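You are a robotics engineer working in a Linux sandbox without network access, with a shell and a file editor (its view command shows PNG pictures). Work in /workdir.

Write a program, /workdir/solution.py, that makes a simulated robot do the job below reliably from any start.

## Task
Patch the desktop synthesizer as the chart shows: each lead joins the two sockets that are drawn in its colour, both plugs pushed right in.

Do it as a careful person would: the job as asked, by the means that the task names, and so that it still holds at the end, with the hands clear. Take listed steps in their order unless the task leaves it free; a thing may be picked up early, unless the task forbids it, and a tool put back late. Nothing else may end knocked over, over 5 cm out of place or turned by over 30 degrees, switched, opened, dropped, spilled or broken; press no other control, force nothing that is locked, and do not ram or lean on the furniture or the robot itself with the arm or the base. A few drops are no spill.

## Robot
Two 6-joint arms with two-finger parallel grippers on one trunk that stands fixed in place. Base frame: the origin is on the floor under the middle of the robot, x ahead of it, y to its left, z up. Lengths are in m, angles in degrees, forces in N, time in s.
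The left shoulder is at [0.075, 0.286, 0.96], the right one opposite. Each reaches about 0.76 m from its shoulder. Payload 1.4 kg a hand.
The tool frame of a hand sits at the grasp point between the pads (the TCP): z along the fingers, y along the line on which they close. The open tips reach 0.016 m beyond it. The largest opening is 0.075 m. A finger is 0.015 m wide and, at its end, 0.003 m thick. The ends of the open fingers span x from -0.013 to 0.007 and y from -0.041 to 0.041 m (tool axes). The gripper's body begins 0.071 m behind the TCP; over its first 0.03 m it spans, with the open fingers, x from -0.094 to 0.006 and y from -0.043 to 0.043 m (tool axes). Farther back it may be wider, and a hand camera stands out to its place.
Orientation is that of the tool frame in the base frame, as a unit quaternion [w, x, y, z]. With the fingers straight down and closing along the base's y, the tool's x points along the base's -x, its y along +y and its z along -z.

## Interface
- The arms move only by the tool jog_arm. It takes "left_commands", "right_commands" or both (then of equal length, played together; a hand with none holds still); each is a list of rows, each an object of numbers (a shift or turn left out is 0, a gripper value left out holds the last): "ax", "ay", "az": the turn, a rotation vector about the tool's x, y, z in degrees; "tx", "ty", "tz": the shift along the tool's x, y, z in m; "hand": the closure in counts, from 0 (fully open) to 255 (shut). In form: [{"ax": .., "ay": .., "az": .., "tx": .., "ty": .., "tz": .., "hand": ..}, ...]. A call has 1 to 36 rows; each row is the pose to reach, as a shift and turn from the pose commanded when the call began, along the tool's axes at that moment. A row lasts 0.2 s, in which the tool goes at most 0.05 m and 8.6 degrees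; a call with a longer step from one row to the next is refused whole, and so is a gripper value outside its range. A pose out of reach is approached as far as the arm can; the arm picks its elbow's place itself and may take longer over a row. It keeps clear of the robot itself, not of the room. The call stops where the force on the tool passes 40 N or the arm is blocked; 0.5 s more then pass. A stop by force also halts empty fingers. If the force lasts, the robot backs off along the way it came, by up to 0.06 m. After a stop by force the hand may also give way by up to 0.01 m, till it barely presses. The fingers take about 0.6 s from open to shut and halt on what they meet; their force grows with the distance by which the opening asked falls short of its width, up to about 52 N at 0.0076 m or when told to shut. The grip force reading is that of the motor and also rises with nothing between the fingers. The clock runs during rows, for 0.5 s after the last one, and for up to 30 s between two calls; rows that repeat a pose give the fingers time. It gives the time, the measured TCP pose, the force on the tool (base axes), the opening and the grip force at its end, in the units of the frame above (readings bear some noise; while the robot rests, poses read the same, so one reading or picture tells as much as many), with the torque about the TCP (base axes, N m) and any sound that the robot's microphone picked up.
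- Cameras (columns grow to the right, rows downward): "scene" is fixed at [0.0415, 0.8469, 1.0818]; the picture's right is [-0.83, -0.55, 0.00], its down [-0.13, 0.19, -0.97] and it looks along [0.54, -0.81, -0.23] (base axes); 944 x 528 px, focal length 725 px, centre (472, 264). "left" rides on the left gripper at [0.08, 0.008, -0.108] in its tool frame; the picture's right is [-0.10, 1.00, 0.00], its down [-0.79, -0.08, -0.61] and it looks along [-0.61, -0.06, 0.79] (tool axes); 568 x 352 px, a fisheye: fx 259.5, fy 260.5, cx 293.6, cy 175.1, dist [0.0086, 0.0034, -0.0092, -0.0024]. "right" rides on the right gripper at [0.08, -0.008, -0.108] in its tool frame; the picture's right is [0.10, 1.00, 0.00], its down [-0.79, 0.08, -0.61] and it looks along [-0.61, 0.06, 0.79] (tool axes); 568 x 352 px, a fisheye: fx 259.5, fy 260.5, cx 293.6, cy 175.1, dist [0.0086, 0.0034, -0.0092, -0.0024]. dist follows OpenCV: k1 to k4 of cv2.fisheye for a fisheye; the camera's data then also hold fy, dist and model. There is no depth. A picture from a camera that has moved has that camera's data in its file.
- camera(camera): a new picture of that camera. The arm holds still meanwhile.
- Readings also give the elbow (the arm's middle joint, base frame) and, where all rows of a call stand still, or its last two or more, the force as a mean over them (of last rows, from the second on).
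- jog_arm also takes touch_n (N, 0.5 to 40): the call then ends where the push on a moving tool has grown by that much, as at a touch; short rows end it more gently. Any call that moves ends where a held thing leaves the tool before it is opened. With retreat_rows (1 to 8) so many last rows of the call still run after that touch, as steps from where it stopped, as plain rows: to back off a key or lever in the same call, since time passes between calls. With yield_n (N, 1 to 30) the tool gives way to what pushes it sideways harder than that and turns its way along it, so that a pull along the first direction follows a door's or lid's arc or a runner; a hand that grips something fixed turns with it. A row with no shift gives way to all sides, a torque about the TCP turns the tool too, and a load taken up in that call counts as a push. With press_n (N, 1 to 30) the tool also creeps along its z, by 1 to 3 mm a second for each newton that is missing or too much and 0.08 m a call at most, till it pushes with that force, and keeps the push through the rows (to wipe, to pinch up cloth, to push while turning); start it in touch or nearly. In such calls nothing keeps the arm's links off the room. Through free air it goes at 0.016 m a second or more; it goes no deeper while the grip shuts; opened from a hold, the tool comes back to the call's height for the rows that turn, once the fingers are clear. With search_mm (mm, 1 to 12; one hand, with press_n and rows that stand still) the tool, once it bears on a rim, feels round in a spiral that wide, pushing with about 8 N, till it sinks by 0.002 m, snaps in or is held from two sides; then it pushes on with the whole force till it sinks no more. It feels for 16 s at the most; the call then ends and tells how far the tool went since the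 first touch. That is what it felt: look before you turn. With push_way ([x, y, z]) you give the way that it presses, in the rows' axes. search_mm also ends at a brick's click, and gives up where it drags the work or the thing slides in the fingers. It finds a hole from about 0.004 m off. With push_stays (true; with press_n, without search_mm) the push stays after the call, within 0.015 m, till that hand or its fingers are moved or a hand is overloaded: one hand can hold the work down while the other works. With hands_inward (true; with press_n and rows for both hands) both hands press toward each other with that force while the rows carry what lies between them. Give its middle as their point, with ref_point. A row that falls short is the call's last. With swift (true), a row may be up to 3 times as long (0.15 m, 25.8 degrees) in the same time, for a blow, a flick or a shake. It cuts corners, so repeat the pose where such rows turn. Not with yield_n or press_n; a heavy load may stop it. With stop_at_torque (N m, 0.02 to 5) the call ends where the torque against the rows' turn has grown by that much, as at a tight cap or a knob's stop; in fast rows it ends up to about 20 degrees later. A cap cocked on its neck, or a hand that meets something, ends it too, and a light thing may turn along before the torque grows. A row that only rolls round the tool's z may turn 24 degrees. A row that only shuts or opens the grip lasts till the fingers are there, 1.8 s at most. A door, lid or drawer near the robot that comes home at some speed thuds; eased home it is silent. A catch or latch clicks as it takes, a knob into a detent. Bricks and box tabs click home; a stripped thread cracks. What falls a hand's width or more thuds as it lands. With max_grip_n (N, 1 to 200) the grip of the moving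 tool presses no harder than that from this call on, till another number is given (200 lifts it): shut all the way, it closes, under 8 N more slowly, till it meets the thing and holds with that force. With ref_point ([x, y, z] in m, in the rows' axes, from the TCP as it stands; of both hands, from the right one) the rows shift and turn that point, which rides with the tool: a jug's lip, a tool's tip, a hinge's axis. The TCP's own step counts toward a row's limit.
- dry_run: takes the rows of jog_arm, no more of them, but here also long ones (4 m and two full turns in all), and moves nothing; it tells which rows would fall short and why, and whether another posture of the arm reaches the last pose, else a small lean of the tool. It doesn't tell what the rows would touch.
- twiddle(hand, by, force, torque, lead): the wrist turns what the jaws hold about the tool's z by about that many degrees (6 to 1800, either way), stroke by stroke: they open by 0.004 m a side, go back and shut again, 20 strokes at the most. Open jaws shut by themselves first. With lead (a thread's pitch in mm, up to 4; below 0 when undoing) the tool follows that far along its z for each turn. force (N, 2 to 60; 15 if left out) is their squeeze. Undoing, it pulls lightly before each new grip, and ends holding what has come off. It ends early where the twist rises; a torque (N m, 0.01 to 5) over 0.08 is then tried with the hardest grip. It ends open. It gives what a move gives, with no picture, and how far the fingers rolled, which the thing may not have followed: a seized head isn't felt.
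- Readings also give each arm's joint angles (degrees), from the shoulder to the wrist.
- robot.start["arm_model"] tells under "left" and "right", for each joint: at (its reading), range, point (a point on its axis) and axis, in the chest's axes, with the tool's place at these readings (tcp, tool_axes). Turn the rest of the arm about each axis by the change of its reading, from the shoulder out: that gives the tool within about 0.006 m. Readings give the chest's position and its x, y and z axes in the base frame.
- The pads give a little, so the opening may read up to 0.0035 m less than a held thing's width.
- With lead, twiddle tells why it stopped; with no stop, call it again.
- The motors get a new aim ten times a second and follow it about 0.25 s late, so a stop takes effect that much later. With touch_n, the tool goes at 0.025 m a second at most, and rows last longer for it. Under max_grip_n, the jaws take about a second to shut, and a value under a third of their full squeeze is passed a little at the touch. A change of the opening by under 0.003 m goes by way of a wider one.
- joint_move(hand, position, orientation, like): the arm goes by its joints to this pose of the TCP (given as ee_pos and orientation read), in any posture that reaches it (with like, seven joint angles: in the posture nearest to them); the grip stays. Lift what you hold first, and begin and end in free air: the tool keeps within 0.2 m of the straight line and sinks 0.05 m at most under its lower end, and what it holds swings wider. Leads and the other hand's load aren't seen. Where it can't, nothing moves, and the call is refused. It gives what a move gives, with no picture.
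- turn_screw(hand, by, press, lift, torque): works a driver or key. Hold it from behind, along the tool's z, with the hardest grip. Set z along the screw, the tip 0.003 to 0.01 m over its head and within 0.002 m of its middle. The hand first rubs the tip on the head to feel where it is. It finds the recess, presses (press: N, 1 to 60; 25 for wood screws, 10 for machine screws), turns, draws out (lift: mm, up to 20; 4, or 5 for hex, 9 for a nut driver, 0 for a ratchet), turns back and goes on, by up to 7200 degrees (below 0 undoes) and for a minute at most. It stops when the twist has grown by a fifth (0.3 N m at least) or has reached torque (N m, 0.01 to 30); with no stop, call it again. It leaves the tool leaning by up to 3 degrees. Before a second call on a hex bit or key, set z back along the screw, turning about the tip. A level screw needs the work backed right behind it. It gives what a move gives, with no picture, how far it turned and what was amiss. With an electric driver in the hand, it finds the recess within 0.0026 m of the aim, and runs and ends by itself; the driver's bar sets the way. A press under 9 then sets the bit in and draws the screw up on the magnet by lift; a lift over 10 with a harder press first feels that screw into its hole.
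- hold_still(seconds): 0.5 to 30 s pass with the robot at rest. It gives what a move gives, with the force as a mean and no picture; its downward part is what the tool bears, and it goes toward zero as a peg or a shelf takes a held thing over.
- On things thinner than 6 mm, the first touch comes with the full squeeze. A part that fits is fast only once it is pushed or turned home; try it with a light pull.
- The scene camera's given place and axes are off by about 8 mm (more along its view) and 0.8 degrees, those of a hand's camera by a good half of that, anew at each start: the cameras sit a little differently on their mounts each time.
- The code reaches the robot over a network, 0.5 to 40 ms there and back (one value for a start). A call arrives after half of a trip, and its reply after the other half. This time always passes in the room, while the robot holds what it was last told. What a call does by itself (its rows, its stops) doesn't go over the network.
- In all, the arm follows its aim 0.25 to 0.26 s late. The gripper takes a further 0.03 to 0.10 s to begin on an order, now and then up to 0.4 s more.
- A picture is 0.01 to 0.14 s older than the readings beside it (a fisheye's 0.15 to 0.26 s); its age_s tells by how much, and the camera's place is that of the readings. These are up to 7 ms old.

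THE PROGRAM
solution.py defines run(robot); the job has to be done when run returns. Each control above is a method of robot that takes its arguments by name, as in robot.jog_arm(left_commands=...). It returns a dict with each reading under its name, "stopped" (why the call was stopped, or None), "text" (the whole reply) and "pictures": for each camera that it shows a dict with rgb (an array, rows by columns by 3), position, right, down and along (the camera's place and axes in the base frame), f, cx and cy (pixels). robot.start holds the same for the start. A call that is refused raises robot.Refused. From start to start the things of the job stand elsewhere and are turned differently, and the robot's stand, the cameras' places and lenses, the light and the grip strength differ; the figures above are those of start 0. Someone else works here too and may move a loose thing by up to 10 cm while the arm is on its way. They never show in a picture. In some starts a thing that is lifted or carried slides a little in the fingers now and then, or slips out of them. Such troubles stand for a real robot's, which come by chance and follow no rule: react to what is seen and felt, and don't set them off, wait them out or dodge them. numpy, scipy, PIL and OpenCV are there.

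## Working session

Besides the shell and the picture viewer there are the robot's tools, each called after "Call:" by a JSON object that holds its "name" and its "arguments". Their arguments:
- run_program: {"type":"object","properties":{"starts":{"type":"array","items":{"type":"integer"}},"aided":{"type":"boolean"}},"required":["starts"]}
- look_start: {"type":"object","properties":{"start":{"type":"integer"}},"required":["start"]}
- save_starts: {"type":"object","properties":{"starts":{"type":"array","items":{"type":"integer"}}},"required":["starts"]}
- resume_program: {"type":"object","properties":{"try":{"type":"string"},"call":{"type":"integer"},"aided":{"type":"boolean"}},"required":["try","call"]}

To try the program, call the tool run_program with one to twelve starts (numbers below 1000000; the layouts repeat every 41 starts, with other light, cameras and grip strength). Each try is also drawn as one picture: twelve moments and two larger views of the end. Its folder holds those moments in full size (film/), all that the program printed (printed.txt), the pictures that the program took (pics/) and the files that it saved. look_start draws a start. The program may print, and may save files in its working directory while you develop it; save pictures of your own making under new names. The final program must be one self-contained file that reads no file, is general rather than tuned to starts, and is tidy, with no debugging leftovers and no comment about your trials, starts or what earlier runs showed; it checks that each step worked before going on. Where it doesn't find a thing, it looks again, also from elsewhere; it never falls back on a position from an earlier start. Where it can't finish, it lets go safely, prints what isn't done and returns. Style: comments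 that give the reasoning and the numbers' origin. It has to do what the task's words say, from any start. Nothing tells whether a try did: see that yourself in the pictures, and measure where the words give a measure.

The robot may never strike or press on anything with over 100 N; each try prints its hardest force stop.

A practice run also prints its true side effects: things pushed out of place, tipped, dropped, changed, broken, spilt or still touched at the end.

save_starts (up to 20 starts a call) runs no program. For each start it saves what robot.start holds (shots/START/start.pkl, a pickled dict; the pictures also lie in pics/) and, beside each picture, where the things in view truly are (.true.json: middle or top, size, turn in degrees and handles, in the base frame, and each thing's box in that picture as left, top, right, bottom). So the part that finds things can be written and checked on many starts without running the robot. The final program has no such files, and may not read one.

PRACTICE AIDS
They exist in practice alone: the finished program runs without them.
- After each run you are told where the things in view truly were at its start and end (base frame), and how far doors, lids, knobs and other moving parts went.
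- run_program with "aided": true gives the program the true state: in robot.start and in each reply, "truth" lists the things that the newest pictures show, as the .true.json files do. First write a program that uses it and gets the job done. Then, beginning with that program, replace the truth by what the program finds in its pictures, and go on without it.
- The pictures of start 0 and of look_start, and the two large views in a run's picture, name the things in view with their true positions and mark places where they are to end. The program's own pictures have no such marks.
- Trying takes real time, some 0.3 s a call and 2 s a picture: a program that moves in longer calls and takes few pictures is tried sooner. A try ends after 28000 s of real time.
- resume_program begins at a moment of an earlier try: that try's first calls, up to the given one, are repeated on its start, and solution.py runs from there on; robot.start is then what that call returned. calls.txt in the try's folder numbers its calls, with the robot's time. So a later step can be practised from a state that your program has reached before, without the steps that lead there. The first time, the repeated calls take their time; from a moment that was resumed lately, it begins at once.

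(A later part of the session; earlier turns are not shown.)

```bash
cd /workdir && cat src/f_job.py
```

```text
# ---------------------------------------------------------------- the job

NARROW = 0.022       # opening round a plug: its neighbours may lie only 25 mm beside it
PIVOT = np.array([-0.007, 0.0, 0.009])      # in a light grip a plug turns about this point of the pads
# Where it then sits once it has been brushed upright against a cheek.
UPRIGHT = np.array([-0.002, 0.0, 0.021, 27 * DEG, 0.0])
SPREAD = np.array([0.004, 0.001, 0.005, 8 * DEG, 2.5 * DEG])
NEAR_YAWS = np.arange(-32, 33, 4) * DEG
STAND = (0.2, 0.83)      # x and z of the front edge of the robot's stand, with 3 cm to spare
# Corners of the fingers (slightly open), of the gripper's body and of the camera, tool frame.
HAND = np.array([(x, s * y, z) for back, y, z in ((-0.008, 0.014, 0.015), (-0.028, 0.022, -0.005),
                                                  (-0.048, 0.033, -0.025), (-0.094, 0.05, -0.071))
                 for x in (back, back / 2, 0.007) for s in (-1, 0, 1)] + [(0.09, 0, -0.09)])


def outermost(sockets):
    """The socket nearest to a cheek; of two in a column the rear one, which the other would hide."""
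    return max(sockets, key=lambda k: (abs(SOCKETS[k][0]), -k))


class Job:
    """The leads lie flat, the sockets face up, and only the left arm reaches all of them. So
    the right arm hands far leads over by way of the table, and the left arm tips each plug up
    between its fingers, against a cheek of the case, before it inserts it."""

    def __init__(self, robot):
        self.robot = robot
        self.left, self.right = Arm(robot, "left"), Arm(robot, "right")
        self.seated = {}                            # socket: colour of the plug in it
        self.seen = {colour: [] for colour in HUES}     # loose plugs as last seen
        self.expected = {colour: [] for colour in HUES}     # and where they were last left
        self.parked = set()

    # -- moving about

    def route(self, arm, p, R):
        """The poses on the way to one in free air, over the top of the plugs and their loops."""
        self.make_room(arm)
        p0, R0 = arm.pose()
        if np.linalg.norm(flat(p - p0)) < 0.04 and np.linalg.norm(turn_of(R @ R0.T)) < 30 * DEG:
            return [(p, R)]
        near_case = self.panel.gap(np.linspace(p0, p, 12)).min() < 0.1
        level = self.panel.table + (0.15 if near_case else 0.07)
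        return self.above(arm, p0, R0, level) + self.above(arm, p, R, level) + [(p, R)]

    def travel(self, arm, p, R, opening=None):
        arm.move(*self.route(arm, p, R), opening=opening)

    def above(self, arm, p, R, level):
        """The pose raised to that level, as a list that is empty if it needs no raising. Where
        the wrist cannot keep its attitude so high, the fingers lean outward."""
        if p[2] >= level:
            return []
        outward = np.cross(-UP, unit(flat(p - arm.points[0])))
        for z in np.linspace(level, p[2], 5):
            for lean in np.array([0, 10, 20, 30, 45]) * DEG:
                pose = np.r_[p[:2], z], turn(outward * lean) @ R
                if arm.joints_for(*pose) is not None:
                    return [pose]
        return []

    def make_room(self, arm):
        """Parks the other arm on its own side, high above the table."""
        other = self.right if arm is self.left else self.left
        if other not in self.parked:
            self.park(other)
        self.parked.discard(arm)

    def park(self, arm):
        side = np.sign(arm.points[0][1])
        p = np.array([0.30, 0.42 * side, self.panel.table + 0.28])
        rise = self.above(arm, *arm.pose(), self.panel.table + 0.2)
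        arm.move(*rise, (p, hand_frame(azimuth(arm.points[0] - p), 15 * DEG)))
        self.parked.add(arm)

    # -- looking

    def view_pose(self, arm, target, distance, swivel=0.0, lean=10 * DEG):
        """A pose from which the camera has the target just above the fingers, or None."""
        for more in np.arange(0, 61, 10) * DEG:
            R = hand_frame(azimuth(arm.points[0] - target) + swivel, lean + more)
            eye = target - R @ [-np.sin(22 * DEG), 0, np.cos(22 * DEG)] * distance
            p = eye - R @ arm.mount[1]
            if eye[0] > 0.19 and arm.joints_for(p, R) is not None:     # clear of the robot's stand
                return p, R
        return None

    def follow_panel(self):
        """Asks the fixed camera whether the synthesizer has been moved, and follows it if so.
        Returns whether that camera could tell."""
        scene = View(self.robot.camera(camera="scene")["pictures"]["scene"])
        share = track_panel(scene, self.panel, np.diag([1 * DEG] * 3 + [0.005] * 3) ** 2, (5, 4, 2.5))[2]
        note("   scene share", share)
        if share is not None and share > 0.5:
            return True
        return self.move_panel(find_panel(scene, self.panel.centre, 0.14, self.panel.yaw + NEAR_YAWS))

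    def move_panel(self, seen):
        """Takes over a new place of the panel, unless it is within the error of a view."""
        if seen is not None and np.abs(seen.world(SOCKETS) - self.panel.world(SOCKETS))[:, :2].max() > 0.02:
            note("panel moved", seen.centre - self.panel.centre)
            self.panel = Panel(np.r_[seen.centre[:2], self.panel.centre[2]], seen.yaw)
        return seen is not None

    def look(self, arm):
        """A picture, calibrated on the panel if that shows. If it is not where it should be,
        either it was moved or the arm is in a posture that the calibration has not met yet."""
        view = arm.picture()
        view.on_panel = arm.register(view, self.panel)
        if view.on_panel is False:
            certain = self.follow_panel()
            seen = find_panel(view, self.panel.centre, 0.07 if certain else 0.14, self.panel.yaw + NEAR_YAWS)
            if seen is not None:
                if not certain:
                    self.move_panel(seen)
                arm.cov = arm.cov + UNCALIBRATED / 4
                view.on_panel = arm.register(view, self.panel, seen)
        return view

    def sockets_of(self, colour):
        return [k for k, c in self.seated.items() if c == colour]

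    def note_plugs(self, view, colour):
        found = find_plugs(view, self.panel, colour, self.sockets_of(colour))
        if found:
            self.seen[colour] = found
        return found

    def overview(self, arm, target):
        """Looks at a part of the table and notes what lies there."""
        pose = self.view_pose(arm, np.r_[target[:2], self.panel.table], 0.28, lean=-12 * DEG)
        if pose is None:
            return None
        self.travel(arm, *pose, opening=OPEN)
        view = self.look(arm)
        self.map.update(view, self.panel)
        return view

    def search(self, colour):
        """Looks over the table until a loose plug of this colour shows that a hand can grip:
        first where one is expected, then round the case, then among the leads."""
        self.seen[colour], found = [], []
        round_case = [self.panel.world([x, y, 0]) for x, y in ((0, -0.13), (-0.2, -0.06), (0.2, -0.06), (0, 0.03))]
        if self.sockets_of(colour):
            sights = [(self.left, target) for target in self.expected[colour] + round_case]
        else:
            leads = [np.array([x, y, 0]) for x, y in ((0.3, -0.15), (0.32, 0.0), (0.32, -0.33), (0.55, -0.15))]
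            sights = [(self.left if t[1] > 0.05 else self.right, t) for t in self.expected[colour] + leads + round_case]
        for arm, target in sights:
            view = self.overview(arm, target)
            found = found if view is None else self.note_plugs(view, colour)
            if any(self.can_grip(*grip, 0.012, 10 * DEG) for grip in self.grips(colour, found)):
                return

    def recalibrate(self, arm, view):
        """Calibrates on a view in which the panel may lie centimetres off."""
        seen = find_panel(view, self.panel.centre, 0.068, self.panel.yaw + np.arange(-9, 10, 3) * DEG,
                          np.arange(-0.04, 0.041, 0.01))
        return seen is not None and arm.register(view, self.panel, seen)

    def calibrate(self, arm, sights):
        """Views of the panel from several sides: (place on it, distance, swivel, lean)."""
        views = []
        for place, distance, swivel, lean in sights:
            pose = self.view_pose(arm, self.panel.world([*place, 0]), distance, swivel * DEG, lean * DEG)
            if pose is None:
                continue
            self.travel(arm, *pose, opening=OPEN)
            view = arm.picture()
            if (views and arm.register(view, self.panel)) or self.recalibrate(arm, view):
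                views.append(view)
        if len(views) < 2:
            raise Trouble("the %s camera does not find the panel" % arm.name)
        arm.register_fingers(views)
        arm.white = table_white(views, self.panel)
        for view in views:
            view.white = arm.white
            self.map.update(view, self.panel)

    def survey(self):
        scene = View(self.robot.start["pictures"]["scene"])
        self.panel = find_panel(scene, np.array([0.58, 0.2, 0.78]), 0.35, np.arange(-150, -29, 5) * DEG)
        scene.white = table_white([scene], self.panel)
        self.chart = read_chart(scene, self.panel)
        note("chart:", self.chart)
        self.map = TableMap(self.panel)
        self.calibrate(self.left, [((0.03, -0.04), 0.28, 0, 15), ((0.12, -0.05), 0.25, 55, 20),
                                   ((0.15, -0.11), 0.23, 0, 5), ((-0.1, -0.06), 0.25, -55, 20),
                                   ((0, -0.07), 0.21, 0, 25)])
        self.calibrate(self.right, [((0.11, -0.04), 0.30, 0, 20), ((0.14, -0.06), 0.26, -45, 15),
                                    ((0.14, -0.03), 0.26, 40, 15), ((0.16, -0.08), 0.22, 0, 10)])
        view = self.overview(self.right, np.array([0.3, -0.15]))
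        for colour in HUES:
            self.note_plugs(view, colour)
            note(colour, [(p.centre.round(3), round(azimuth(p.axis) / DEG), round(p.score, 2)) for p in self.seen[colour]])

    # -- picking up and putting down

    def hand_is_clear(self, p, R):
        """Whether the gripper at this pose keeps off the case and the plugs that stand in it."""
        points = p + HAND @ R.T
        height = points[:, 2] - self.panel.centre[2]
        if ((self.panel.gap(points) < 0.006) & (height < 0.004)).any():
            return False
        return not any(((np.linalg.norm(flat(points - self.panel.world(SOCKETS[k])), axis=1) < 0.018)
                        & (height < 0.045)).any() for k in self.seated)

    def grasp_poses(self, arm, plug, facing=1):
        """The poses that grip a lying plug, its pin toward the camera (facing 1) or away, with the
        fingertips on the table. The pads take the very end of the body, which then stays between
        them when the plug is tipped up."""
        rear, dip = plug.centre + REAR * plug.axis, -plug.axis[2]
        ground = plug.centre[2] - RADIUS - max(FRONT * dip, TIP * dip - 0.004)
        x = -0.006 if facing > 0 else 0.012
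        for lean in np.array([0, -8, 8, -16, 16, -24, 24]) * DEG:
            R = hand_frame(azimuth(plug.axis * facing), lean)
            lowest = FINGERTIP - [0.015 * (lean <= 0), 0, 0]
            z = lowest[2] + (rear[2] - ground - R[2, 0] * (x - lowest[0])) / R[2, 2]
            p = rear - R @ [x, 0, z]
            if (p[0] > 0.2 and self.hand_is_clear(p + UP * 0.004, R)
                    and all(arm.joints_for(p + UP * h, R, 4 * DEG) is not None for h in (0, 0.06))):
                yield p, R

    def can_grip(self, arm, plug, facing=1, off=0.0, turned=0.0):
        """Whether the arm could grip the plug even if it lay so much nearer, farther or turned."""
        outward = unit(flat(plug.centre - arm.points[0]))
        for far, angle in {(0, 0), (off, 0), (-min(off, 0.015), 0), (0, turned), (0, -turned)}:
            other = Plug(plug.centre + outward * far, turn(UP * angle) @ plug.axis, 1)
            if next(self.grasp_poses(arm, other, facing), None) is None:
                return False
        return True

    def grasp_pose(self, arm, plug, facing=1, spare=0.002):
        """The first of them that the robot allows, with some room to spare toward its stand."""
        for p, R in self.grasp_poses(arm, plug, facing):
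            if arm.allows(*self.route(arm, p + UP * 0.03, R), (p - [spare, 0, 0.007 + spare], R)):
                return p, R
        return None

    def approach_pose(self, arm, pose, plug, height):
        """The grasp pose raised; near the robot it leans back till the stand hides nothing."""
        for back in np.arange(0, 25, 6) * DEG:
            w = turn(pose[1][:, 1] * back)
            p, R = plug.centre + w @ (pose[0] - plug.centre) + UP * height, w @ pose[1]
            eye, front = p + R @ arm.mount[1], plug.centre - [0.02, 0, 0]
            if (front + (eye - front) * (STAND[1] - front[2]) / (eye[2] - front[2]))[0] > STAND[0]:
                break
        return (p, R) if arm.joints_for(p, R) is not None else (pose[0] + UP * height, pose[1])

    def pick(self, arm, colour, plug, facing=1):
        """Closes in on a lying plug, looking at each height, and lifts it."""
        heights, looks = [0.06, 0.025, 0.008], 0
        while heights:
            self.expected[colour] = [plug.centre]
            pose = self.grasp_pose(arm, plug, facing)
            if pose is None or looks > 8:
                raise Trouble("the %s plug cannot be gripped as it lies" % colour)
            self.travel(arm, *self.approach_pose(arm, pose, plug, heights[0]), opening=NARROW)
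            found = self.note_plugs(self.look(arm), colour)
            looks += 1
            if not found:
                raise Trouble("the %s plug is no longer where it was" % colour)
            before, plug = plug, min(found, key=lambda f: np.linalg.norm(f.centre - plug.centre))
            moved = np.linalg.norm(flat(plug.centre - before.centre))
            if moved > 0.015 or plug.axis @ before.axis < np.cos(20 * DEG):
                heights = [0.025, 0.008] if moved < 0.03 else [0.06, 0.025, 0.008]
            else:
                heights.pop(0)
        pose = self.grasp_pose(arm, plug, facing)
        if pose is None:
            raise Trouble("the %s plug cannot be gripped as it lies" % colour)
        # The soft arm is sent 5 mm too deep, so that the fingertips surely reach the table.
        p, R = pose
        arm.move((p - UP * 0.0055, R), step=0.01, free=False)
        arm.grip(0)
        self.seen[colour] = []
        arm.move((p + UP * 0.04, R))
        self.check_hold(arm, colour)

    def check_hold(self, arm, colour):
        """The body reads 10 mm wide in a firm grip; the cable or nothing read far less."""
        if not 0.008 < arm.opening < 0.013:
            raise Trouble("the %s hand does not hold the %s plug" % (arm.name, colour))

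    def lay(self, arm, colour, hang, behind, landings, goal):
        """Lifts the lead until its other plug hangs free, sets that down at the first of the
< truncated lines 289-318 >
...ar = np.linalg.norm(flat(spots - self.left.points[0]), axis=1)
        worth = (np.minimum(ground, 0.08) + np.minimum(room, 0.045) + np.minimum(self.panel.gap(spots), 0.13) / 2
                 - 0.4 * np.maximum(far - 0.42, 0) - 0.6 * np.maximum(0.33 - spots[:, 0], 0) - 0.1 * np.abs(spots[:, 1]))
        spots = [spots[i] for i in np.argsort(-worth)[:400] if ground[i] > 0.04 and room[i] > 0.015]
        for (off, turned), spot, way in itertools.product(((0.04, 45), (0.02, 20)), spots, (180, 150, -150)):
            laid = Plug(spot + UP * RADIUS, heading(way * DEG), 1)
            if self.can_grip(arm, laid, facing, 0.015) and self.can_grip(self.left, laid, 1, off, turned * DEG):
                return laid, next(self.grasp_poses(arm, laid, facing))
        raise Trouble("no free place for the %s lead" % colour)

    def lay_loose(self, arm, colour, facing, drop):
        """Lays the held lead out on the free table, and lets go of its plug `drop` above that."""
        laid, (p, R) = self.free_place(arm, colour, facing)
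        ways = np.array([heading(azimuth(-laid.axis) + a) for a in np.arange(-70, 71, 10) * DEG])
        lanes = laid.centre + ways[:, None] * np.linspace(0.08, 0.28, 6)[:, None]
        ground, room = self.map.room(self.panel)(lanes).min(1), self.map.room(self.panel, colour)(lanes).mean(1)
        worth = 3 * np.minimum(ground, 0.06) + np.minimum(room, 0.04) - 0.03 * ways @ laid.axis
        self.lay(arm, colour, 0.335, 0.05, laid.centre + 0.22 * ways[np.argsort(-worth)], (p + UP * 0.035, R))
        arm.move((p + UP * drop, R), step=0.01, free=False)
        arm.grip(NARROW)
        arm.move((p + UP * 0.07, R))
        self.seen[colour], self.expected[colour] = [laid], [laid.centre]

    def grips(self, colour, plugs):
        """The ways to take one of these plugs, best first: (arm, plug, facing). A lead that is
        plugged in at one end cannot be handed over."""
        ways = [(self.left, 1)] + [(self.right, 1), (self.left, -1), (self.right, -1)] * (not self.sockets_of(colour))
        return [(arm, plug, facing) for arm, facing in ways for plug in plugs]

    def choose_grip(self, colour):
        """The best grip that leaves room for what a closer look may show, after a search if need
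        be. Failing that, a loose lead is tried with any grip that seems just possible."""
        for search, off in ((False, 0.012), (True, 0.012), (False, 0))[:2 if self.sockets_of(colour) else 3]:
            if search:
                self.search(colour)
            for grip in self.grips(colour, self.seen[colour]):
                if self.can_grip(*grip, off, 10 * DEG * (off > 0)) and self.grasp_pose(*grip, 0.002 + off / 2):
                    return grip
        return None

    def take(self, colour):
        """Gets a loose plug of this colour into the left hand, the pin toward the camera."""
        for _ in range(4):
            grip = self.choose_grip(colour)
            if grip is None:
                break
            arm, plug, facing = grip
            self.pick(arm, colour, plug, facing)
            if arm is self.left and facing == 1:
                return True
            self.lay_loose(arm, colour, facing, -0.001)
        return False

    def put_down(self, arm, colour):
        """Lays whatever the hand still holds on the free table, and lets go. The plug may stand
        upright in the fingers, so they stop 25 mm higher than for one that lies."""
        if arm.opening < 0.003:
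            arm.grip(NARROW)
        p, R = arm.pose()
        arm.move(*self.above(arm, p, R, p[2] + 0.04), step=0.015)
        if arm.opening > 0.015:
            return
        if not self.sockets_of(colour):
            return self.lay_loose(arm, colour, 1, 0.025)
        for laid in self.landings(colour, self.sockets_of(colour)[0]):
            pose = self.grasp_pose(arm, laid)
            if pose:
                self.expected[colour] = [laid.centre]
                self.travel(arm, pose[0] + UP * 0.05, pose[1])
                arm.move((pose[0] + UP * 0.025, pose[1]), free=False)
                arm.grip(NARROW)
                arm.move((pose[0] + UP * 0.08, pose[1]))
                return

    # -- tipping up and inserting

    def tip_up(self, colour, side):
        """Turns the held plug from across the fingers to nearly along them. The grip is eased,
        the pin's tip is set against the left (side -1) or right (1) cheek, and the hand rolls
        over it until the fingers meet the cheek too. That stop fixes the plug's angle."""
        arm, panel = self.left, self.panel
        # A lead that is plugged in pulls on the plug's rear, which leaves it less upright.
        last = 0 if self.sockets_of(colour) else 3

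        def poses(tilt):
            """The pivot's way: so many mm beside and above the cheek's top edge, and the hand's
            lean. A cheek that is far off is reached with the fingers tilted along it."""
            for out, up, lean in ((52, 50, 22), (52, 5, 22), (46, -10, 22), (34, -12, 22), (28, -8, 20),
                                  (21, -6, 14), (15, -7, 6), (13, -8, last), (26, 0, 5), (45, 25, 12),
                                  (45, 50, 22)):
                R = hand_frame(panel.yaw + (side > 0) * np.pi + side * 8 * DEG, lean * DEG)
                R = turn(panel.R[:, 0] * tilt) @ R
                yield panel.world([side * (CASE[0] + out * 1e-3), -0.058, up * 1e-3]) - R @ PIVOT, R

        for tilt in np.arange(0, 41, 5) * DEG:
            way = list(poses(tilt))
            if all(arm.joints_for(p + 0.02 * panel.R[:, 1], R) is not None for p, R in way):
                break
        note("   tilt", round(tilt / DEG))
        self.travel(arm, *way[0])
        self.look(arm)
        self.check_hold(arm, colour)
        if self.panel is not panel:
            return self.tip_up(colour, side)
        self.expected[colour] = [way[0][0]]
        arm.move(way[1])
        self.look(arm)
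        arm.move(way[2])
        arm.grip(0, 5)
        # The turn takes 3 N across the pin; twice that keeps its tip from sliding up the cheek.
        J = arm.jacobian(FINGERTIP)
        push, down = np.array([panel.R[:, 0] * -side, -UP]) @ J[:3] / STIFFNESS
        lift, sag = np.linalg.solve(J, np.r_[UP, 0, 0, 0]), 0.0
        for (p, R), forces in zip(way[3:8], ((2, 0), (4, 0), (5.5, 0), (7, 2), (7, 4))):
            goal = arm.reach(p, R) + np.dot(forces, [push, down]) + sag * lift
            arm.play([*np.linspace(arm.aim, goal, 4)[1:], goal], pressing=True)
            now = arm.pose()
            sag += 0.8 * (p + R @ PIVOT - now[0] - now[1] @ PIVOT)[2]
        arm.grip(0)
        self.check_hold(arm, colour)
        views = []
        for poses in (way[8:10], way[10:]):
            arm.move(*poses, step=0.015)
            views.append(self.look(arm))
        held, match = find_held_plug(views, UPRIGHT, SPREAD)
        if match < 0.22 or held[3] > 46 * DEG:
            raise Trouble("the %s plug has not turned upright" % colour)
        return held

    def socket_pose(self, k, held, height, swivel=0.0):
        """The hand's pose that has the plug upright, its tip at this height over socket k."""
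        R = hand_frame(self.panel.yaw - np.pi / 2 + swivel, held[3])
        R = turn(np.cross(R @ held_axis(held), -UP)) @ R
        return self.panel.world(SOCKETS[k] + UP * height) - R @ held_tip(held), R

    def swivel_for(self, k, held):
        """How far the hand turns about the plug at socket k. Near the robot the camera has to
        go aside, since even the command that makes the push must keep off the stand."""
        arm = self.left
        swivels = np.array([0, 20, -20, 40, -40, 60, -60, 80, -80]) * DEG
        for margin, swivel in itertools.product((7 * DEG, 4 * DEG), swivels):
            home = self.socket_pose(k, held, -PIN, swivel)
            q = arm.joints_for(*home, margin)
            if q is not None and arm.joints_for(*self.socket_pose(k, held, 0.06, swivel)) is not None:
                push = -UP * 1.15 * PUSH @ arm.jacobian(held_tip(held), q)[:3] / STIFFNESS
                if arm.allows(*self.route(arm, *home), then=[q + push / 2, q + push]):
                    return swivel
        raise Trouble("socket %d is out of reach" % k)

    def landings(self, colour, k):
        """Where the lead's other plug may come to lie, best first: on free table, as far from
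        socket k as the cable allows, with no standing plug in the cable's way, and where the left
        hand can take it even if it lands somewhat off. Its pin points more to the front than
        away from the socket, since the cable is paid out from there."""
        panel, room = self.panel, self.map.room(self.panel, colour)
        socket, others = panel.world(SOCKETS[k]), panel.world(SOCKETS[[j for j in self.seated if j != k]])
        front, places = panel.yaw - np.pi / 2, []
        for a in np.arange(-96, 97, 6) * DEG:
            way = heading(front + a)
            centre = np.r_[(socket + 0.185 * way)[:2], panel.table + RADIUS]
            lane = socket + way * np.linspace(0.03, 0.12, 10)[:, None]
            clear = np.linalg.norm(flat(lane[:, None] - others), axis=-1).min(initial=0.05)
            worth = min(room(centre[None])[0], panel.gap(centre) - 0.03, 0.07) + 0.5 * clear
            places.append(Plug(centre, heading(front + 0.4 * a), worth))
        for laid in sorted(places, key=lambda plug: -plug.score):
            if self.can_grip(self.left, laid, 1, 0.05, 20 * DEG):
                yield laid

    def insert(self, colour, k, held, swivel):
        """Seats the held plug. One that does not snap in is drawn out and set in anew."""
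        arm = self.left
        self.expected[colour] = self.expected[colour][-1:] + [self.panel.world(SOCKETS[k])]
        for _ in range(4):
            panel, views = self.panel, []
            for height in (0.055, 0.03):
                self.travel(arm, *self.socket_pose(k, held, height, swivel))
                views.append(self.look(arm))
                self.check_hold(arm, colour)
            if self.panel is not panel:
                swivel = self.swivel_for(k, held)
                continue
            # It may have slid in the fingers on the way.
            held, match = find_held_plug(views, held, SPREAD * [0.8, 1, 0.8, 0.3, 1])
            if match < 0.27:
                raise Trouble("the %s plug has turned in the fingers" % colour)
            arm.move(self.socket_pose(k, held, 0.025, swivel))
            pin = Pin(arm, panel, k, held)
            pin.measure()
            pin.find_hole()
            if pin.push_home():
                self.seated[k] = colour
                return self.back_off()
            pin.draw_out()
            held = np.r_[pin.tip - TIP * held_axis(held), held[3:]]
        raise Trouble("the %s plug does not hold in socket %d" % (colour, k))

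    def back_off(self):
        """Lets go of a seated plug and draws the fingers back, away from its cable."""
        arm = self.left
        arm.grip(NARROW)
        p, R = arm.pose()
        arm.move((p - R[:, 2] * 0.03 + UP * 0.015, R), (p - R[:, 2] * 0.06 + UP * 0.05, R), step=0.015, free=False)
        self.look(arm)

    def unplug(self, k):
        """Takes a standing plug out again; returns how it then sits in the fingers."""
        arm, colour = self.left, self.seated[k]
        swivel = self.swivel_for(k, UPRIGHT)
        for back, up in ((0.06, 0.05), (0.03, 0.012), (0.012, 0), (0, 0)):
            p, R = self.socket_pose(k, UPRIGHT, -PIN, swivel)
            self.travel(arm, p - R[:, 2] * back + UP * up, R, opening=NARROW)
            self.look(arm)
        arm.grip(0)
        self.check_hold(arm, colour)
        self.look(arm)
        p, R = arm.pose()
        x, _, z = (self.panel.world(SOCKETS[k] + UP * FRONT) - p) @ R
        held = np.array([x, 0, z, np.arctan2(-R[2, 0], -R[2, 2]), 0])
        Pin(arm, self.panel, k, held).draw_out()
        del self.seated[k]
        return held

    def plug_in(self, colour):
        """Seats one more plug of this lead. The socket nearer to a cheek comes first, since the
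        second plug has to reach that cheek. If it lies where no hand can take it, the first one
        comes out again and the lead is laid anew."""
        fixed = self.sockets_of(colour)
        k = outermost([k for k in self.chart[colour] if k not in fixed])
        if self.take(colour):
            held = self.tip_up(colour, np.sign(SOCKETS[fixed[0]][0]) if fixed else 1)
        elif fixed:
            k = fixed.pop()
            held = self.unplug(k)
        else:
            raise Trouble("no %s plug found that can be gripped" % colour)
        swivel = self.swivel_for(k, held)
        if not fixed:
            landings = (laid.centre for laid in self.landings(colour, k))
            self.lay(self.left, colour, 0.25, 0.08, landings, self.socket_pose(k, held, 0.055, swivel))
        self.insert(colour, k, held, swivel)

    def patch(self, colour):
        """Works on one lead until both its plugs are seated, or for eight attempts."""
        for _ in range(8):
            if len(self.sockets_of(colour)) == 2:
                return
            try:
                self.plug_in(colour)
            except Trouble:
                self.empty_hands(colour)

    def empty_hands(self, colour):
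        for arm in (self.left, self.right):
            if arm not in self.parked:
                with contextlib.suppress(Trouble):
                    self.put_down(arm, colour)
                arm.grip(max(arm.opening, NARROW))
        self.seen[colour] = []

    def inspect(self):
        """Looks along the panel from three sides, and forgets the plugs that stand there no more."""
        arm, best = self.left, dict.fromkeys(self.seated, 0.0)
        for x, swivel in ((-0.08, -20), (0.0, 0), (0.08, 20)):
            pose = self.view_pose(arm, self.panel.world([x, -0.02, 0.01]), 0.25, swivel * DEG, 25 * DEG)
            if pose is None:
                continue
            self.travel(arm, *pose, opening=OPEN)
            view = self.look(arm)
            for k, colour in self.seated.items():
                best[k] = max(best[k], stands_in(view, self.panel, k, colour))
        note("   inspect", {k: round(v, 2) for k, v in best.items()})
        self.seated = {k: colour for k, colour in self.seated.items() if best[k] > 0.3}

    def run(self):
        self.survey()

        def turn_of_lead(colour):
            """The left half first, and each half from the middle outward: then no plug stands
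            between a lead's first socket and its cheek."""
            k = outermost(self.chart[colour])
            return SOCKETS[k][0] > 0, abs(SOCKETS[k][0]), k

        for _ in range(3):
            for colour in sorted(self.chart, key=turn_of_lead):
                self.patch(colour)
            self.inspect()
            if len(self.seated) == 2 * len(self.chart):
                break
        self.park(self.left)
```

```bash
cd /workdir && sed -n 286,320p src/f_job.py; cat src/c_arm.py
```

```text
    def lay(self, arm, colour, hang, behind, landings, goal):
        """Lifts the lead until its other plug hangs free, sets that down at the first of the
        landings that the robot allows, and pays the cable out on the way to the goal pose.
        The free plug hangs `hang` below the hand, and `behind` it as seen from the camera."""
        table = self.panel.table
        p, R = arm.pose()
        # Straight up from close by, the wrist would meet the robot's shoulder.
        rise = self.above(arm, np.r_[max(p[0], 0.35), p[1:]], R, table + hang + 0.05)
        for landing in itertools.islice(landings, 25):
            over = np.r_[landing[:2], table] + unit(flat(goal[1][:, 0])) * behind
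            between = np.r_[(0.45 * over + 0.55 * goal[0])[:2], goal[0][2]]
            top = self.above(arm, over, goal[1], table + hang + 0.05)
            down = (self.above(arm, over, goal[1], table + hang - 0.005)
                    + self.above(arm, between, goal[1], table + 0.6 * hang) + [goal])
            if top and arm.allows(*rise, *top, *down):
                break
        else:
            raise Trouble("no way to lay the %s lead" % colour)
        self.expected[colour] = [landing]
        arm.move(*rise, step=0.02)
        arm.move(*top, step=0.015)
        self.check_hold(arm, colour)
        self.robot.hold_still(seconds=2)
        arm.move(*down, step=0.015)
        self.check_hold(arm, colour)

    def free_place(self, arm, colour, facing):
        """Where this arm can lay a plug so that the left hand can take it: (plug, pose). Once it
        is let go, the cable's twist turns it by up to 45 degrees, so there has to be room."""
        spots = self.map.points[::3, ::3].reshape(-1, 3)
        ground, room = self.map.room(self.panel)(spots), self.map.room(self.panel, colour)(spots)
        far = np.linalg.norm(flat(spots - self.left.points[0]), axis=1)
        worth = (np.minimum(ground, 0.08) + np.minimum(room, 0.045) + np.minimum(self.panel.gap(spots), 0.13) / 2
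                 - 0.4 * np.maximum(far - 0.42, 0) - 0.6 * np.maximum(0.33 - spots[:, 0], 0) - 0.1 * np.abs(spots[:, 1]))


# ---------------------------------------------------------------- an arm

OPEN = 0.075
FINGER_CORNER = np.array([[0.0065, -0.039, 0.015], [0.0065, 0.039, 0.015]])   # open tips, as seen
# A joint trails its command by about this much (friction over stiffness), shoulder to wrist.
PLAY = np.array([0.33, 0.58, 0.45, 0.36, 0.42, 0.42]) * DEG
STIFFNESS = np.array([80.0, 80, 80, 10, 10, 10])      # N m per radian of a joint's lag
# Calibration state: steady joint offsets, backlash, camera mount (turn, shift), base shift.
OFFSETS, BACKLASH, MOUNT_TURN, MOUNT_SHIFT, BASE = (slice(*s) for s in
                                                    ((0, 6), (6, 12), (12, 15), (15, 18), (18, 21)))
BACKLASH_SIGMA = 0.25 * DEG
UNCALIBRATED = np.diag(np.r_[[2 * DEG] * 6, [BACKLASH_SIGMA] * 6, [0.5 * DEG] * 3, [0.004] * 3, [0.012] * 3] ** 2)


class Trouble(Exception):
    """A step did not work out; the caller looks again and tries anew."""


class Arm:
    """One arm with its hand camera.

    The readings come from the motors and are off by degrees, so every picture that shows the
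    panel updates a Kalman filter of the joints' offsets and the camera's mount. All poses
    that this class takes and gives are true ones, in the frame in which the panel was found."""

    def __init__(self, robot, name):
        self.robot, self.name = robot, name
        start = robot.start
        model = start["arm_model"][name]
        chest, axes = np.array(start["chest position"]), frame(start["chest axes"])
        self.moving = [i for i, (low, high) in enumerate(model["range"]) if high > low]
        self.q0 = np.array(model["at"])[self.moving] * DEG
        self.limits = np.array(model["range"])[self.moving] * DEG
        self.points = np.array(model["point"])[self.moving] @ axes.T + chest
        self.axes = unit(np.array(model["axis"])[self.moving] @ axes.T)
        self.p0, self.R0 = axes @ model["tcp"] + chest, axes @ frame(model["tool_axes"])
        self.x = np.zeros(21)
        self.cov = UNCALIBRATED.copy()
        self.q, self.white, self.heard = self.q0, None, ""
        self.take(start)
        self.aim = self.q.copy()          # the joint angles last commanded
        camera = View(start["pictures"][name])
        p, R = self.forward(self.q)[:2]
        self.mount = R.T @ camera.R, R.T @ (camera.C - p)

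    # -- kinematics

    def forward(self, q):
        """TCP place and frame at joint angles q, with the joints' axes and points."""
        R, t, axes, points = np.eye(3), np.zeros(3), [], []
        for axis, point, angle in zip(self.axes, self.points, q - self.q0):
            axes.append(R @ axis)
            points.append(R @ point + t)
            R = R @ turn(axis * angle)
            t = points[-1] - R @ point
        return R @ self.p0 + t, R @ self.R0, np.array(axes), np.array(points)

    def inverse(self, p, R, q):
        for _ in range(30):
            p1, R1, axes, points = self.forward(q)
            error = np.r_[p - p1, turn_of(R @ R1.T)]
            if np.abs(error).max() < 1e-5:
                return q
            J = np.vstack([np.cross(axes, p1 - points).T, axes.T])
            step = np.linalg.solve(J.T @ J + 1e-6 * np.eye(6), J.T @ error)
            q = q + step * min(1, 0.5 / np.abs(step).max())
        return None

    def pose(self, q=None):
        p, R = self.forward((self.q if q is None else q) + self.x[OFFSETS] + self.x[BACKLASH])[:2]
        return p + self.x[BASE], R

    def jacobian(self, point, q=None):
        """How a point of the hand (tool frame) shifts and turns with each joint."""
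        p, R, axes, points = self.forward((self.q if q is None else q) + self.x[OFFSETS])
        return np.vstack([np.cross(axes, p + R @ point - points).T, axes.T])

    def joints_for(self, p, R, margin=3 * DEG, near=None):
        """The readings at which the hand truly has this pose, or None if out of reach."""
        if near is None:      # an elbow-up posture that faces the place
            swing = azimuth(p - self.points[0])
            roll = wrap(azimuth(R[:, 0] - R[:, 2] * R[2, 0]) - swing - np.pi)
            near = np.array([swing * self.axes[0, 2], 0.7, 1.4, 0.9, np.pi / 2,
                             np.clip(roll * np.sign(self.axes[5, 2]), -2, 2)])
        offset = self.x[OFFSETS] + self.x[BACKLASH]
        q = self.inverse(p - self.x[BASE], R, near + offset)
        if q is None:
            return None
        q = q - offset
        # A nearly straight elbow swings widely for small moves, and its friction reads as force.
        inside = (q > self.limits[:, 0] + margin).all() and (q < self.limits[:, 1] - margin).all()
        return q if inside and q[2] > 18 * DEG + 3 * margin else None

    def reach(self, p, R):
        """The same for a pose close to the present one, which has to be in reach."""
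        q = self.joints_for(p, R, 0, self.q)
        if q is None:
            raise Trouble("the %s arm cannot reach %s" % (self.name, np.round(p, 3)))
        return q

    # -- readings and calibration

    def take(self, reply, loaded=False):
        name = self.name
        angles = np.array(reply[name + "_joint angles"])[self.moving] * DEG
        q = self.inverse(np.array(reply[name + "_ee_pos"]), quat_frame(reply[name + "_orientation"]), angles)
        q = angles if q is None else q
        # What is known of a joint's backlash fades as the joint travels or its load changes.
        keep = np.ones(21)
        keep[BACKLASH] = np.exp(-np.abs(q - self.q) / (4 * DEG) - 0.3 * loaded)
        self.x, self.cov = self.x * keep, self.cov * np.outer(keep, keep)
        self.cov += np.diag((1 - keep ** 2) * BACKLASH_SIGMA ** 2)
        self.q, self.opening = q, reply[name + "_opening"]
        self.force = np.array(reply[name + "_force"])

    def place_camera(self, view):
        """Sets the view's pose from the calibration; returns its Jacobian in the state."""
        p, R, axes, points = self.forward(self.q + self.x[OFFSETS] + self.x[BACKLASH])
        C = p + R @ (self.mount[1] + self.x[MOUNT_SHIFT])
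        view.R, view.C = R @ turn(self.x[MOUNT_TURN]) @ self.mount[0], C + self.x[BASE]
        view.hand, view.opening = (p + self.x[BASE], R), self.opening
        H = np.zeros((6, 21))
        H[:, OFFSETS] = H[:, BACKLASH] = np.vstack([axes.T, np.cross(axes, C - points).T])
        H[:3, MOUNT_TURN], H[3:, MOUNT_SHIFT], H[3:, BASE] = R, R, np.eye(3)
        return H

    def register(self, view, panel, seen=None):
        """Calibrates on the panel, beginning where find_panel has `seen` it. Returns whether the
        view agrees with the panel's place, or None if it shows too little of it."""
        H = self.place_camera(view)
        cov = H @ self.cov @ H.T
        if seen is None:
            x, info, share = track_panel(view, panel, cov, (9, 4, 2.5))
        else:
            x = np.r_[UP * wrap(panel.yaw - seen.yaw), panel.world(seen.local(view.C)) - view.C]
            x, info, share = track_panel(view, panel, cov, (18, 9, 4, 2.5), x)
        if share is None or share < (0.4 if seen is None else 0.6):      # cables hide some edges
            return None if share is None else False
        gain = self.cov @ H.T @ np.linalg.inv(cov)
        self.x = self.x + gain @ x
        self.cov = self.cov - gain @ (cov - np.linalg.inv(info)) @ gain.T
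        self.place_camera(view)
        return True

    def picture(self):
        reply = self.robot.camera(camera=self.name)
        self.heard += reply["text"]
        view = View(reply["pictures"][self.name])
        view.white = self.white
        self.place_camera(view)
        return view

    def register_fingers(self, views):
        """Calibrates the mount on the open fingertips. They stay dark in every view while the
        background changes, so the brightest of the views shows them cleanly."""
        view, bright = views[0], np.max([v.grey for v in views], 0)

        def expected(x):
            R, C = turn(x[MOUNT_TURN]) @ self.mount[0], self.mount[1] + x[MOUNT_SHIFT]
            return view.pixel(FINGER_CORNER, R, C).ravel()

        seen = [finger_corner(bright, uv) for uv in expected(self.x).reshape(2, 2)]
        if any(s is None for s in seen):
            return False
        H = np.stack([(expected(self.x + 1e-5 * e) - expected(self.x)) / 1e-5 for e in np.eye(21)], 1)
        error, spread = np.ravel(seen) - expected(self.x), H @ self.cov @ H.T + 0.5 ** 2 * np.eye(4)
        if error @ np.linalg.solve(spread, error) > 40:
            return False
        gain = self.cov @ H.T @ np.linalg.inv(spread)
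        self.x, self.cov = self.x + gain @ error, self.cov - gain @ H @ self.cov
        return True

    # -- motion

    def commands(self, path, opening=None):
        """Joint readings as rows: shifts and turns from the pose last commanded."""
        p0, R0 = self.forward(self.aim)[:2]
        rows = []
        for q in path:
            p, R = self.forward(q)[:2]
            values = np.r_[(p - p0) @ R0, turn_of(R0.T @ R) / DEG].tolist()
            rows.append(dict(zip(("tx", "ty", "tz", "ax", "ay", "az"), values)))
            if opening is not None:
                rows[-1]["hand"] = int(round(255 * (1 - opening / OPEN)))
        return {self.name + "_commands": rows}

    def play(self, path, opening=None, pressing=False, **options):
        """Commands a list of joint readings as rows; long steps are split to fit a row. An arm
        that is `pressing` may be stopped as blocked, which only ends the press."""
        rows, last = [], self.aim
        for q in path:
            (p0, R0), (p1, R1) = self.forward(last)[:2], self.forward(q)[:2]
            n = int(max(np.linalg.norm(p1 - p0) / 0.036, np.linalg.norm(turn_of(R0.T @ R1)) / (6.5 * DEG),
                        np.abs(q - last).max() / (8 * DEG))) + 1
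            rows += list(np.linspace(last, q, n + 1)[1:])
            last = q
        for first in range(0, len(rows), 36):
            part = rows[first:first + 36]
            try:
                reply = self.robot.jog_arm(**self.commands(part, opening), **options)
            except self.robot.Refused as why:
                raise Trouble("a move of the %s arm was refused: %s" % (self.name, why)) from None
            self.take(reply, pressing)
            self.aim = part[-1]
            self.heard += reply["text"]
            # A row on the way that fell short does no harm if the last one was reached.
            missed = np.linalg.norm(self.forward(self.aim)[0] - self.forward(self.q)[0])
            if reply["stopped"] or ("out of reach" in reply["text"] and (pressing or missed > 0.02)):
                self.aim = self.q.copy()
                if pressing:
                    return
                raise Trouble("the %s arm was stopped: %s" % (self.name, reply["stopped"] or "out of reach"))

    def line(self, q, p, R, step):
        """Joint readings along the straight way from q to a pose. The hand turns as it would
        if the joints went evenly, which keeps the wrist within its range."""
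        goal = self.joints_for(p, R, 1.2 * DEG)
        if goal is None:
            raise Trouble("the %s arm cannot reach %s" % (self.name, np.round(p, 3)))
        p0 = self.pose(q)[0]
        n = int(max(np.linalg.norm(p - p0) / step, np.abs(goal - q).max() / (7 * DEG))) + 1
        path = []
        for a in np.arange(1, n + 1) / n:
            even = q + a * (goal - q)
            straight = self.joints_for(p0 + a * (p - p0), self.pose(even)[1], 1.2 * DEG, even)
            path.append(even if straight is None else straight)
        return path

    def path(self, poses, step):
        """Joint commands straight through the poses (place, frame), `step` metres a row. Each
        joint's command leads it by its play, so that it comes to rest at the goal."""
        path = [self.q]
        for p, R in poses:
            path += self.line(path[-1], p, R, step)
        return [q + PLAY * np.clip((q - before) / (0.15 * DEG), -1, 1) for before, q in zip(path, path[1:])]

    def allows(self, *poses, then=()):
        """Whether the way through these poses, and `then` these joint commands, are in reach and
        keep off the robot itself."""
        try:
            path = self.path(poses, 0.06)
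            path = path[::-1][::len(path) // 30 + 1][::-1] + list(then)
            return "fall short" not in self.robot.dry_run(**self.commands(path))["text"]
        except (Trouble, self.robot.Refused):
            return False

    def move(self, *poses, opening=None, step=0.03, free=True):
        if not poses:
            return
        path = self.path(poses, step)
        self.play(path + path[-1:] * (2 if len(path) > 2 else 1), opening)
        if free:
            # The robot does not tell its command. What is missed in free air is partly chance
            # and partly an error in the command as it is reckoned here.
            missed = self.reach(*poses[-1]) - self.q
            self.aim = self.q + np.clip(self.aim - self.q - 0.35 * missed, -2.5 * PLAY, 2.5 * PLAY)

    def grip(self, opening, force=200):
        self.play([self.aim] * 2, opening, pressing=True, max_grip_n=force)


def finger_corner(grey, uv):
    """The top end of a dark finger within some 20 px of uv, or None."""
    zoom, x0, y0 = 6, int(uv[0]) - 24, int(uv[1]) - 22
    patch = cv2.resize(grey[y0:y0 + 48, x0:x0 + 48], None, fx=zoom, fy=zoom, interpolation=cv2.INTER_CUBIC)
    dark, bright = np.percentile(patch, 4), np.percentile(patch[:30 * zoom], 35)
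    _, labels, stats, _ = cv2.connectedComponentsWithStats((patch < (dark + bright) / 2).astype(np.uint8))
    top, height = stats[:, cv2.CC_STAT_TOP], stats[:, cv2.CC_STAT_HEIGHT]
    fingers = 1 + np.flatnonzero(((top + height == len(patch)) & (top > 0) & (height > 6 * zoom))[1:])
    if bright < 1.6 * dark or len(fingers) != 1:
        return None
    columns = np.flatnonzero(labels[top[fingers[0]] + 3 * zoom] == fingers[0])
    if not 3 * zoom < len(columns) < 11 * zoom:
        return None
    return np.array([x0 + (columns.mean() + 0.5) / zoom - 0.5, y0 + top[fingers[0]] / zoom - 0.5])
```

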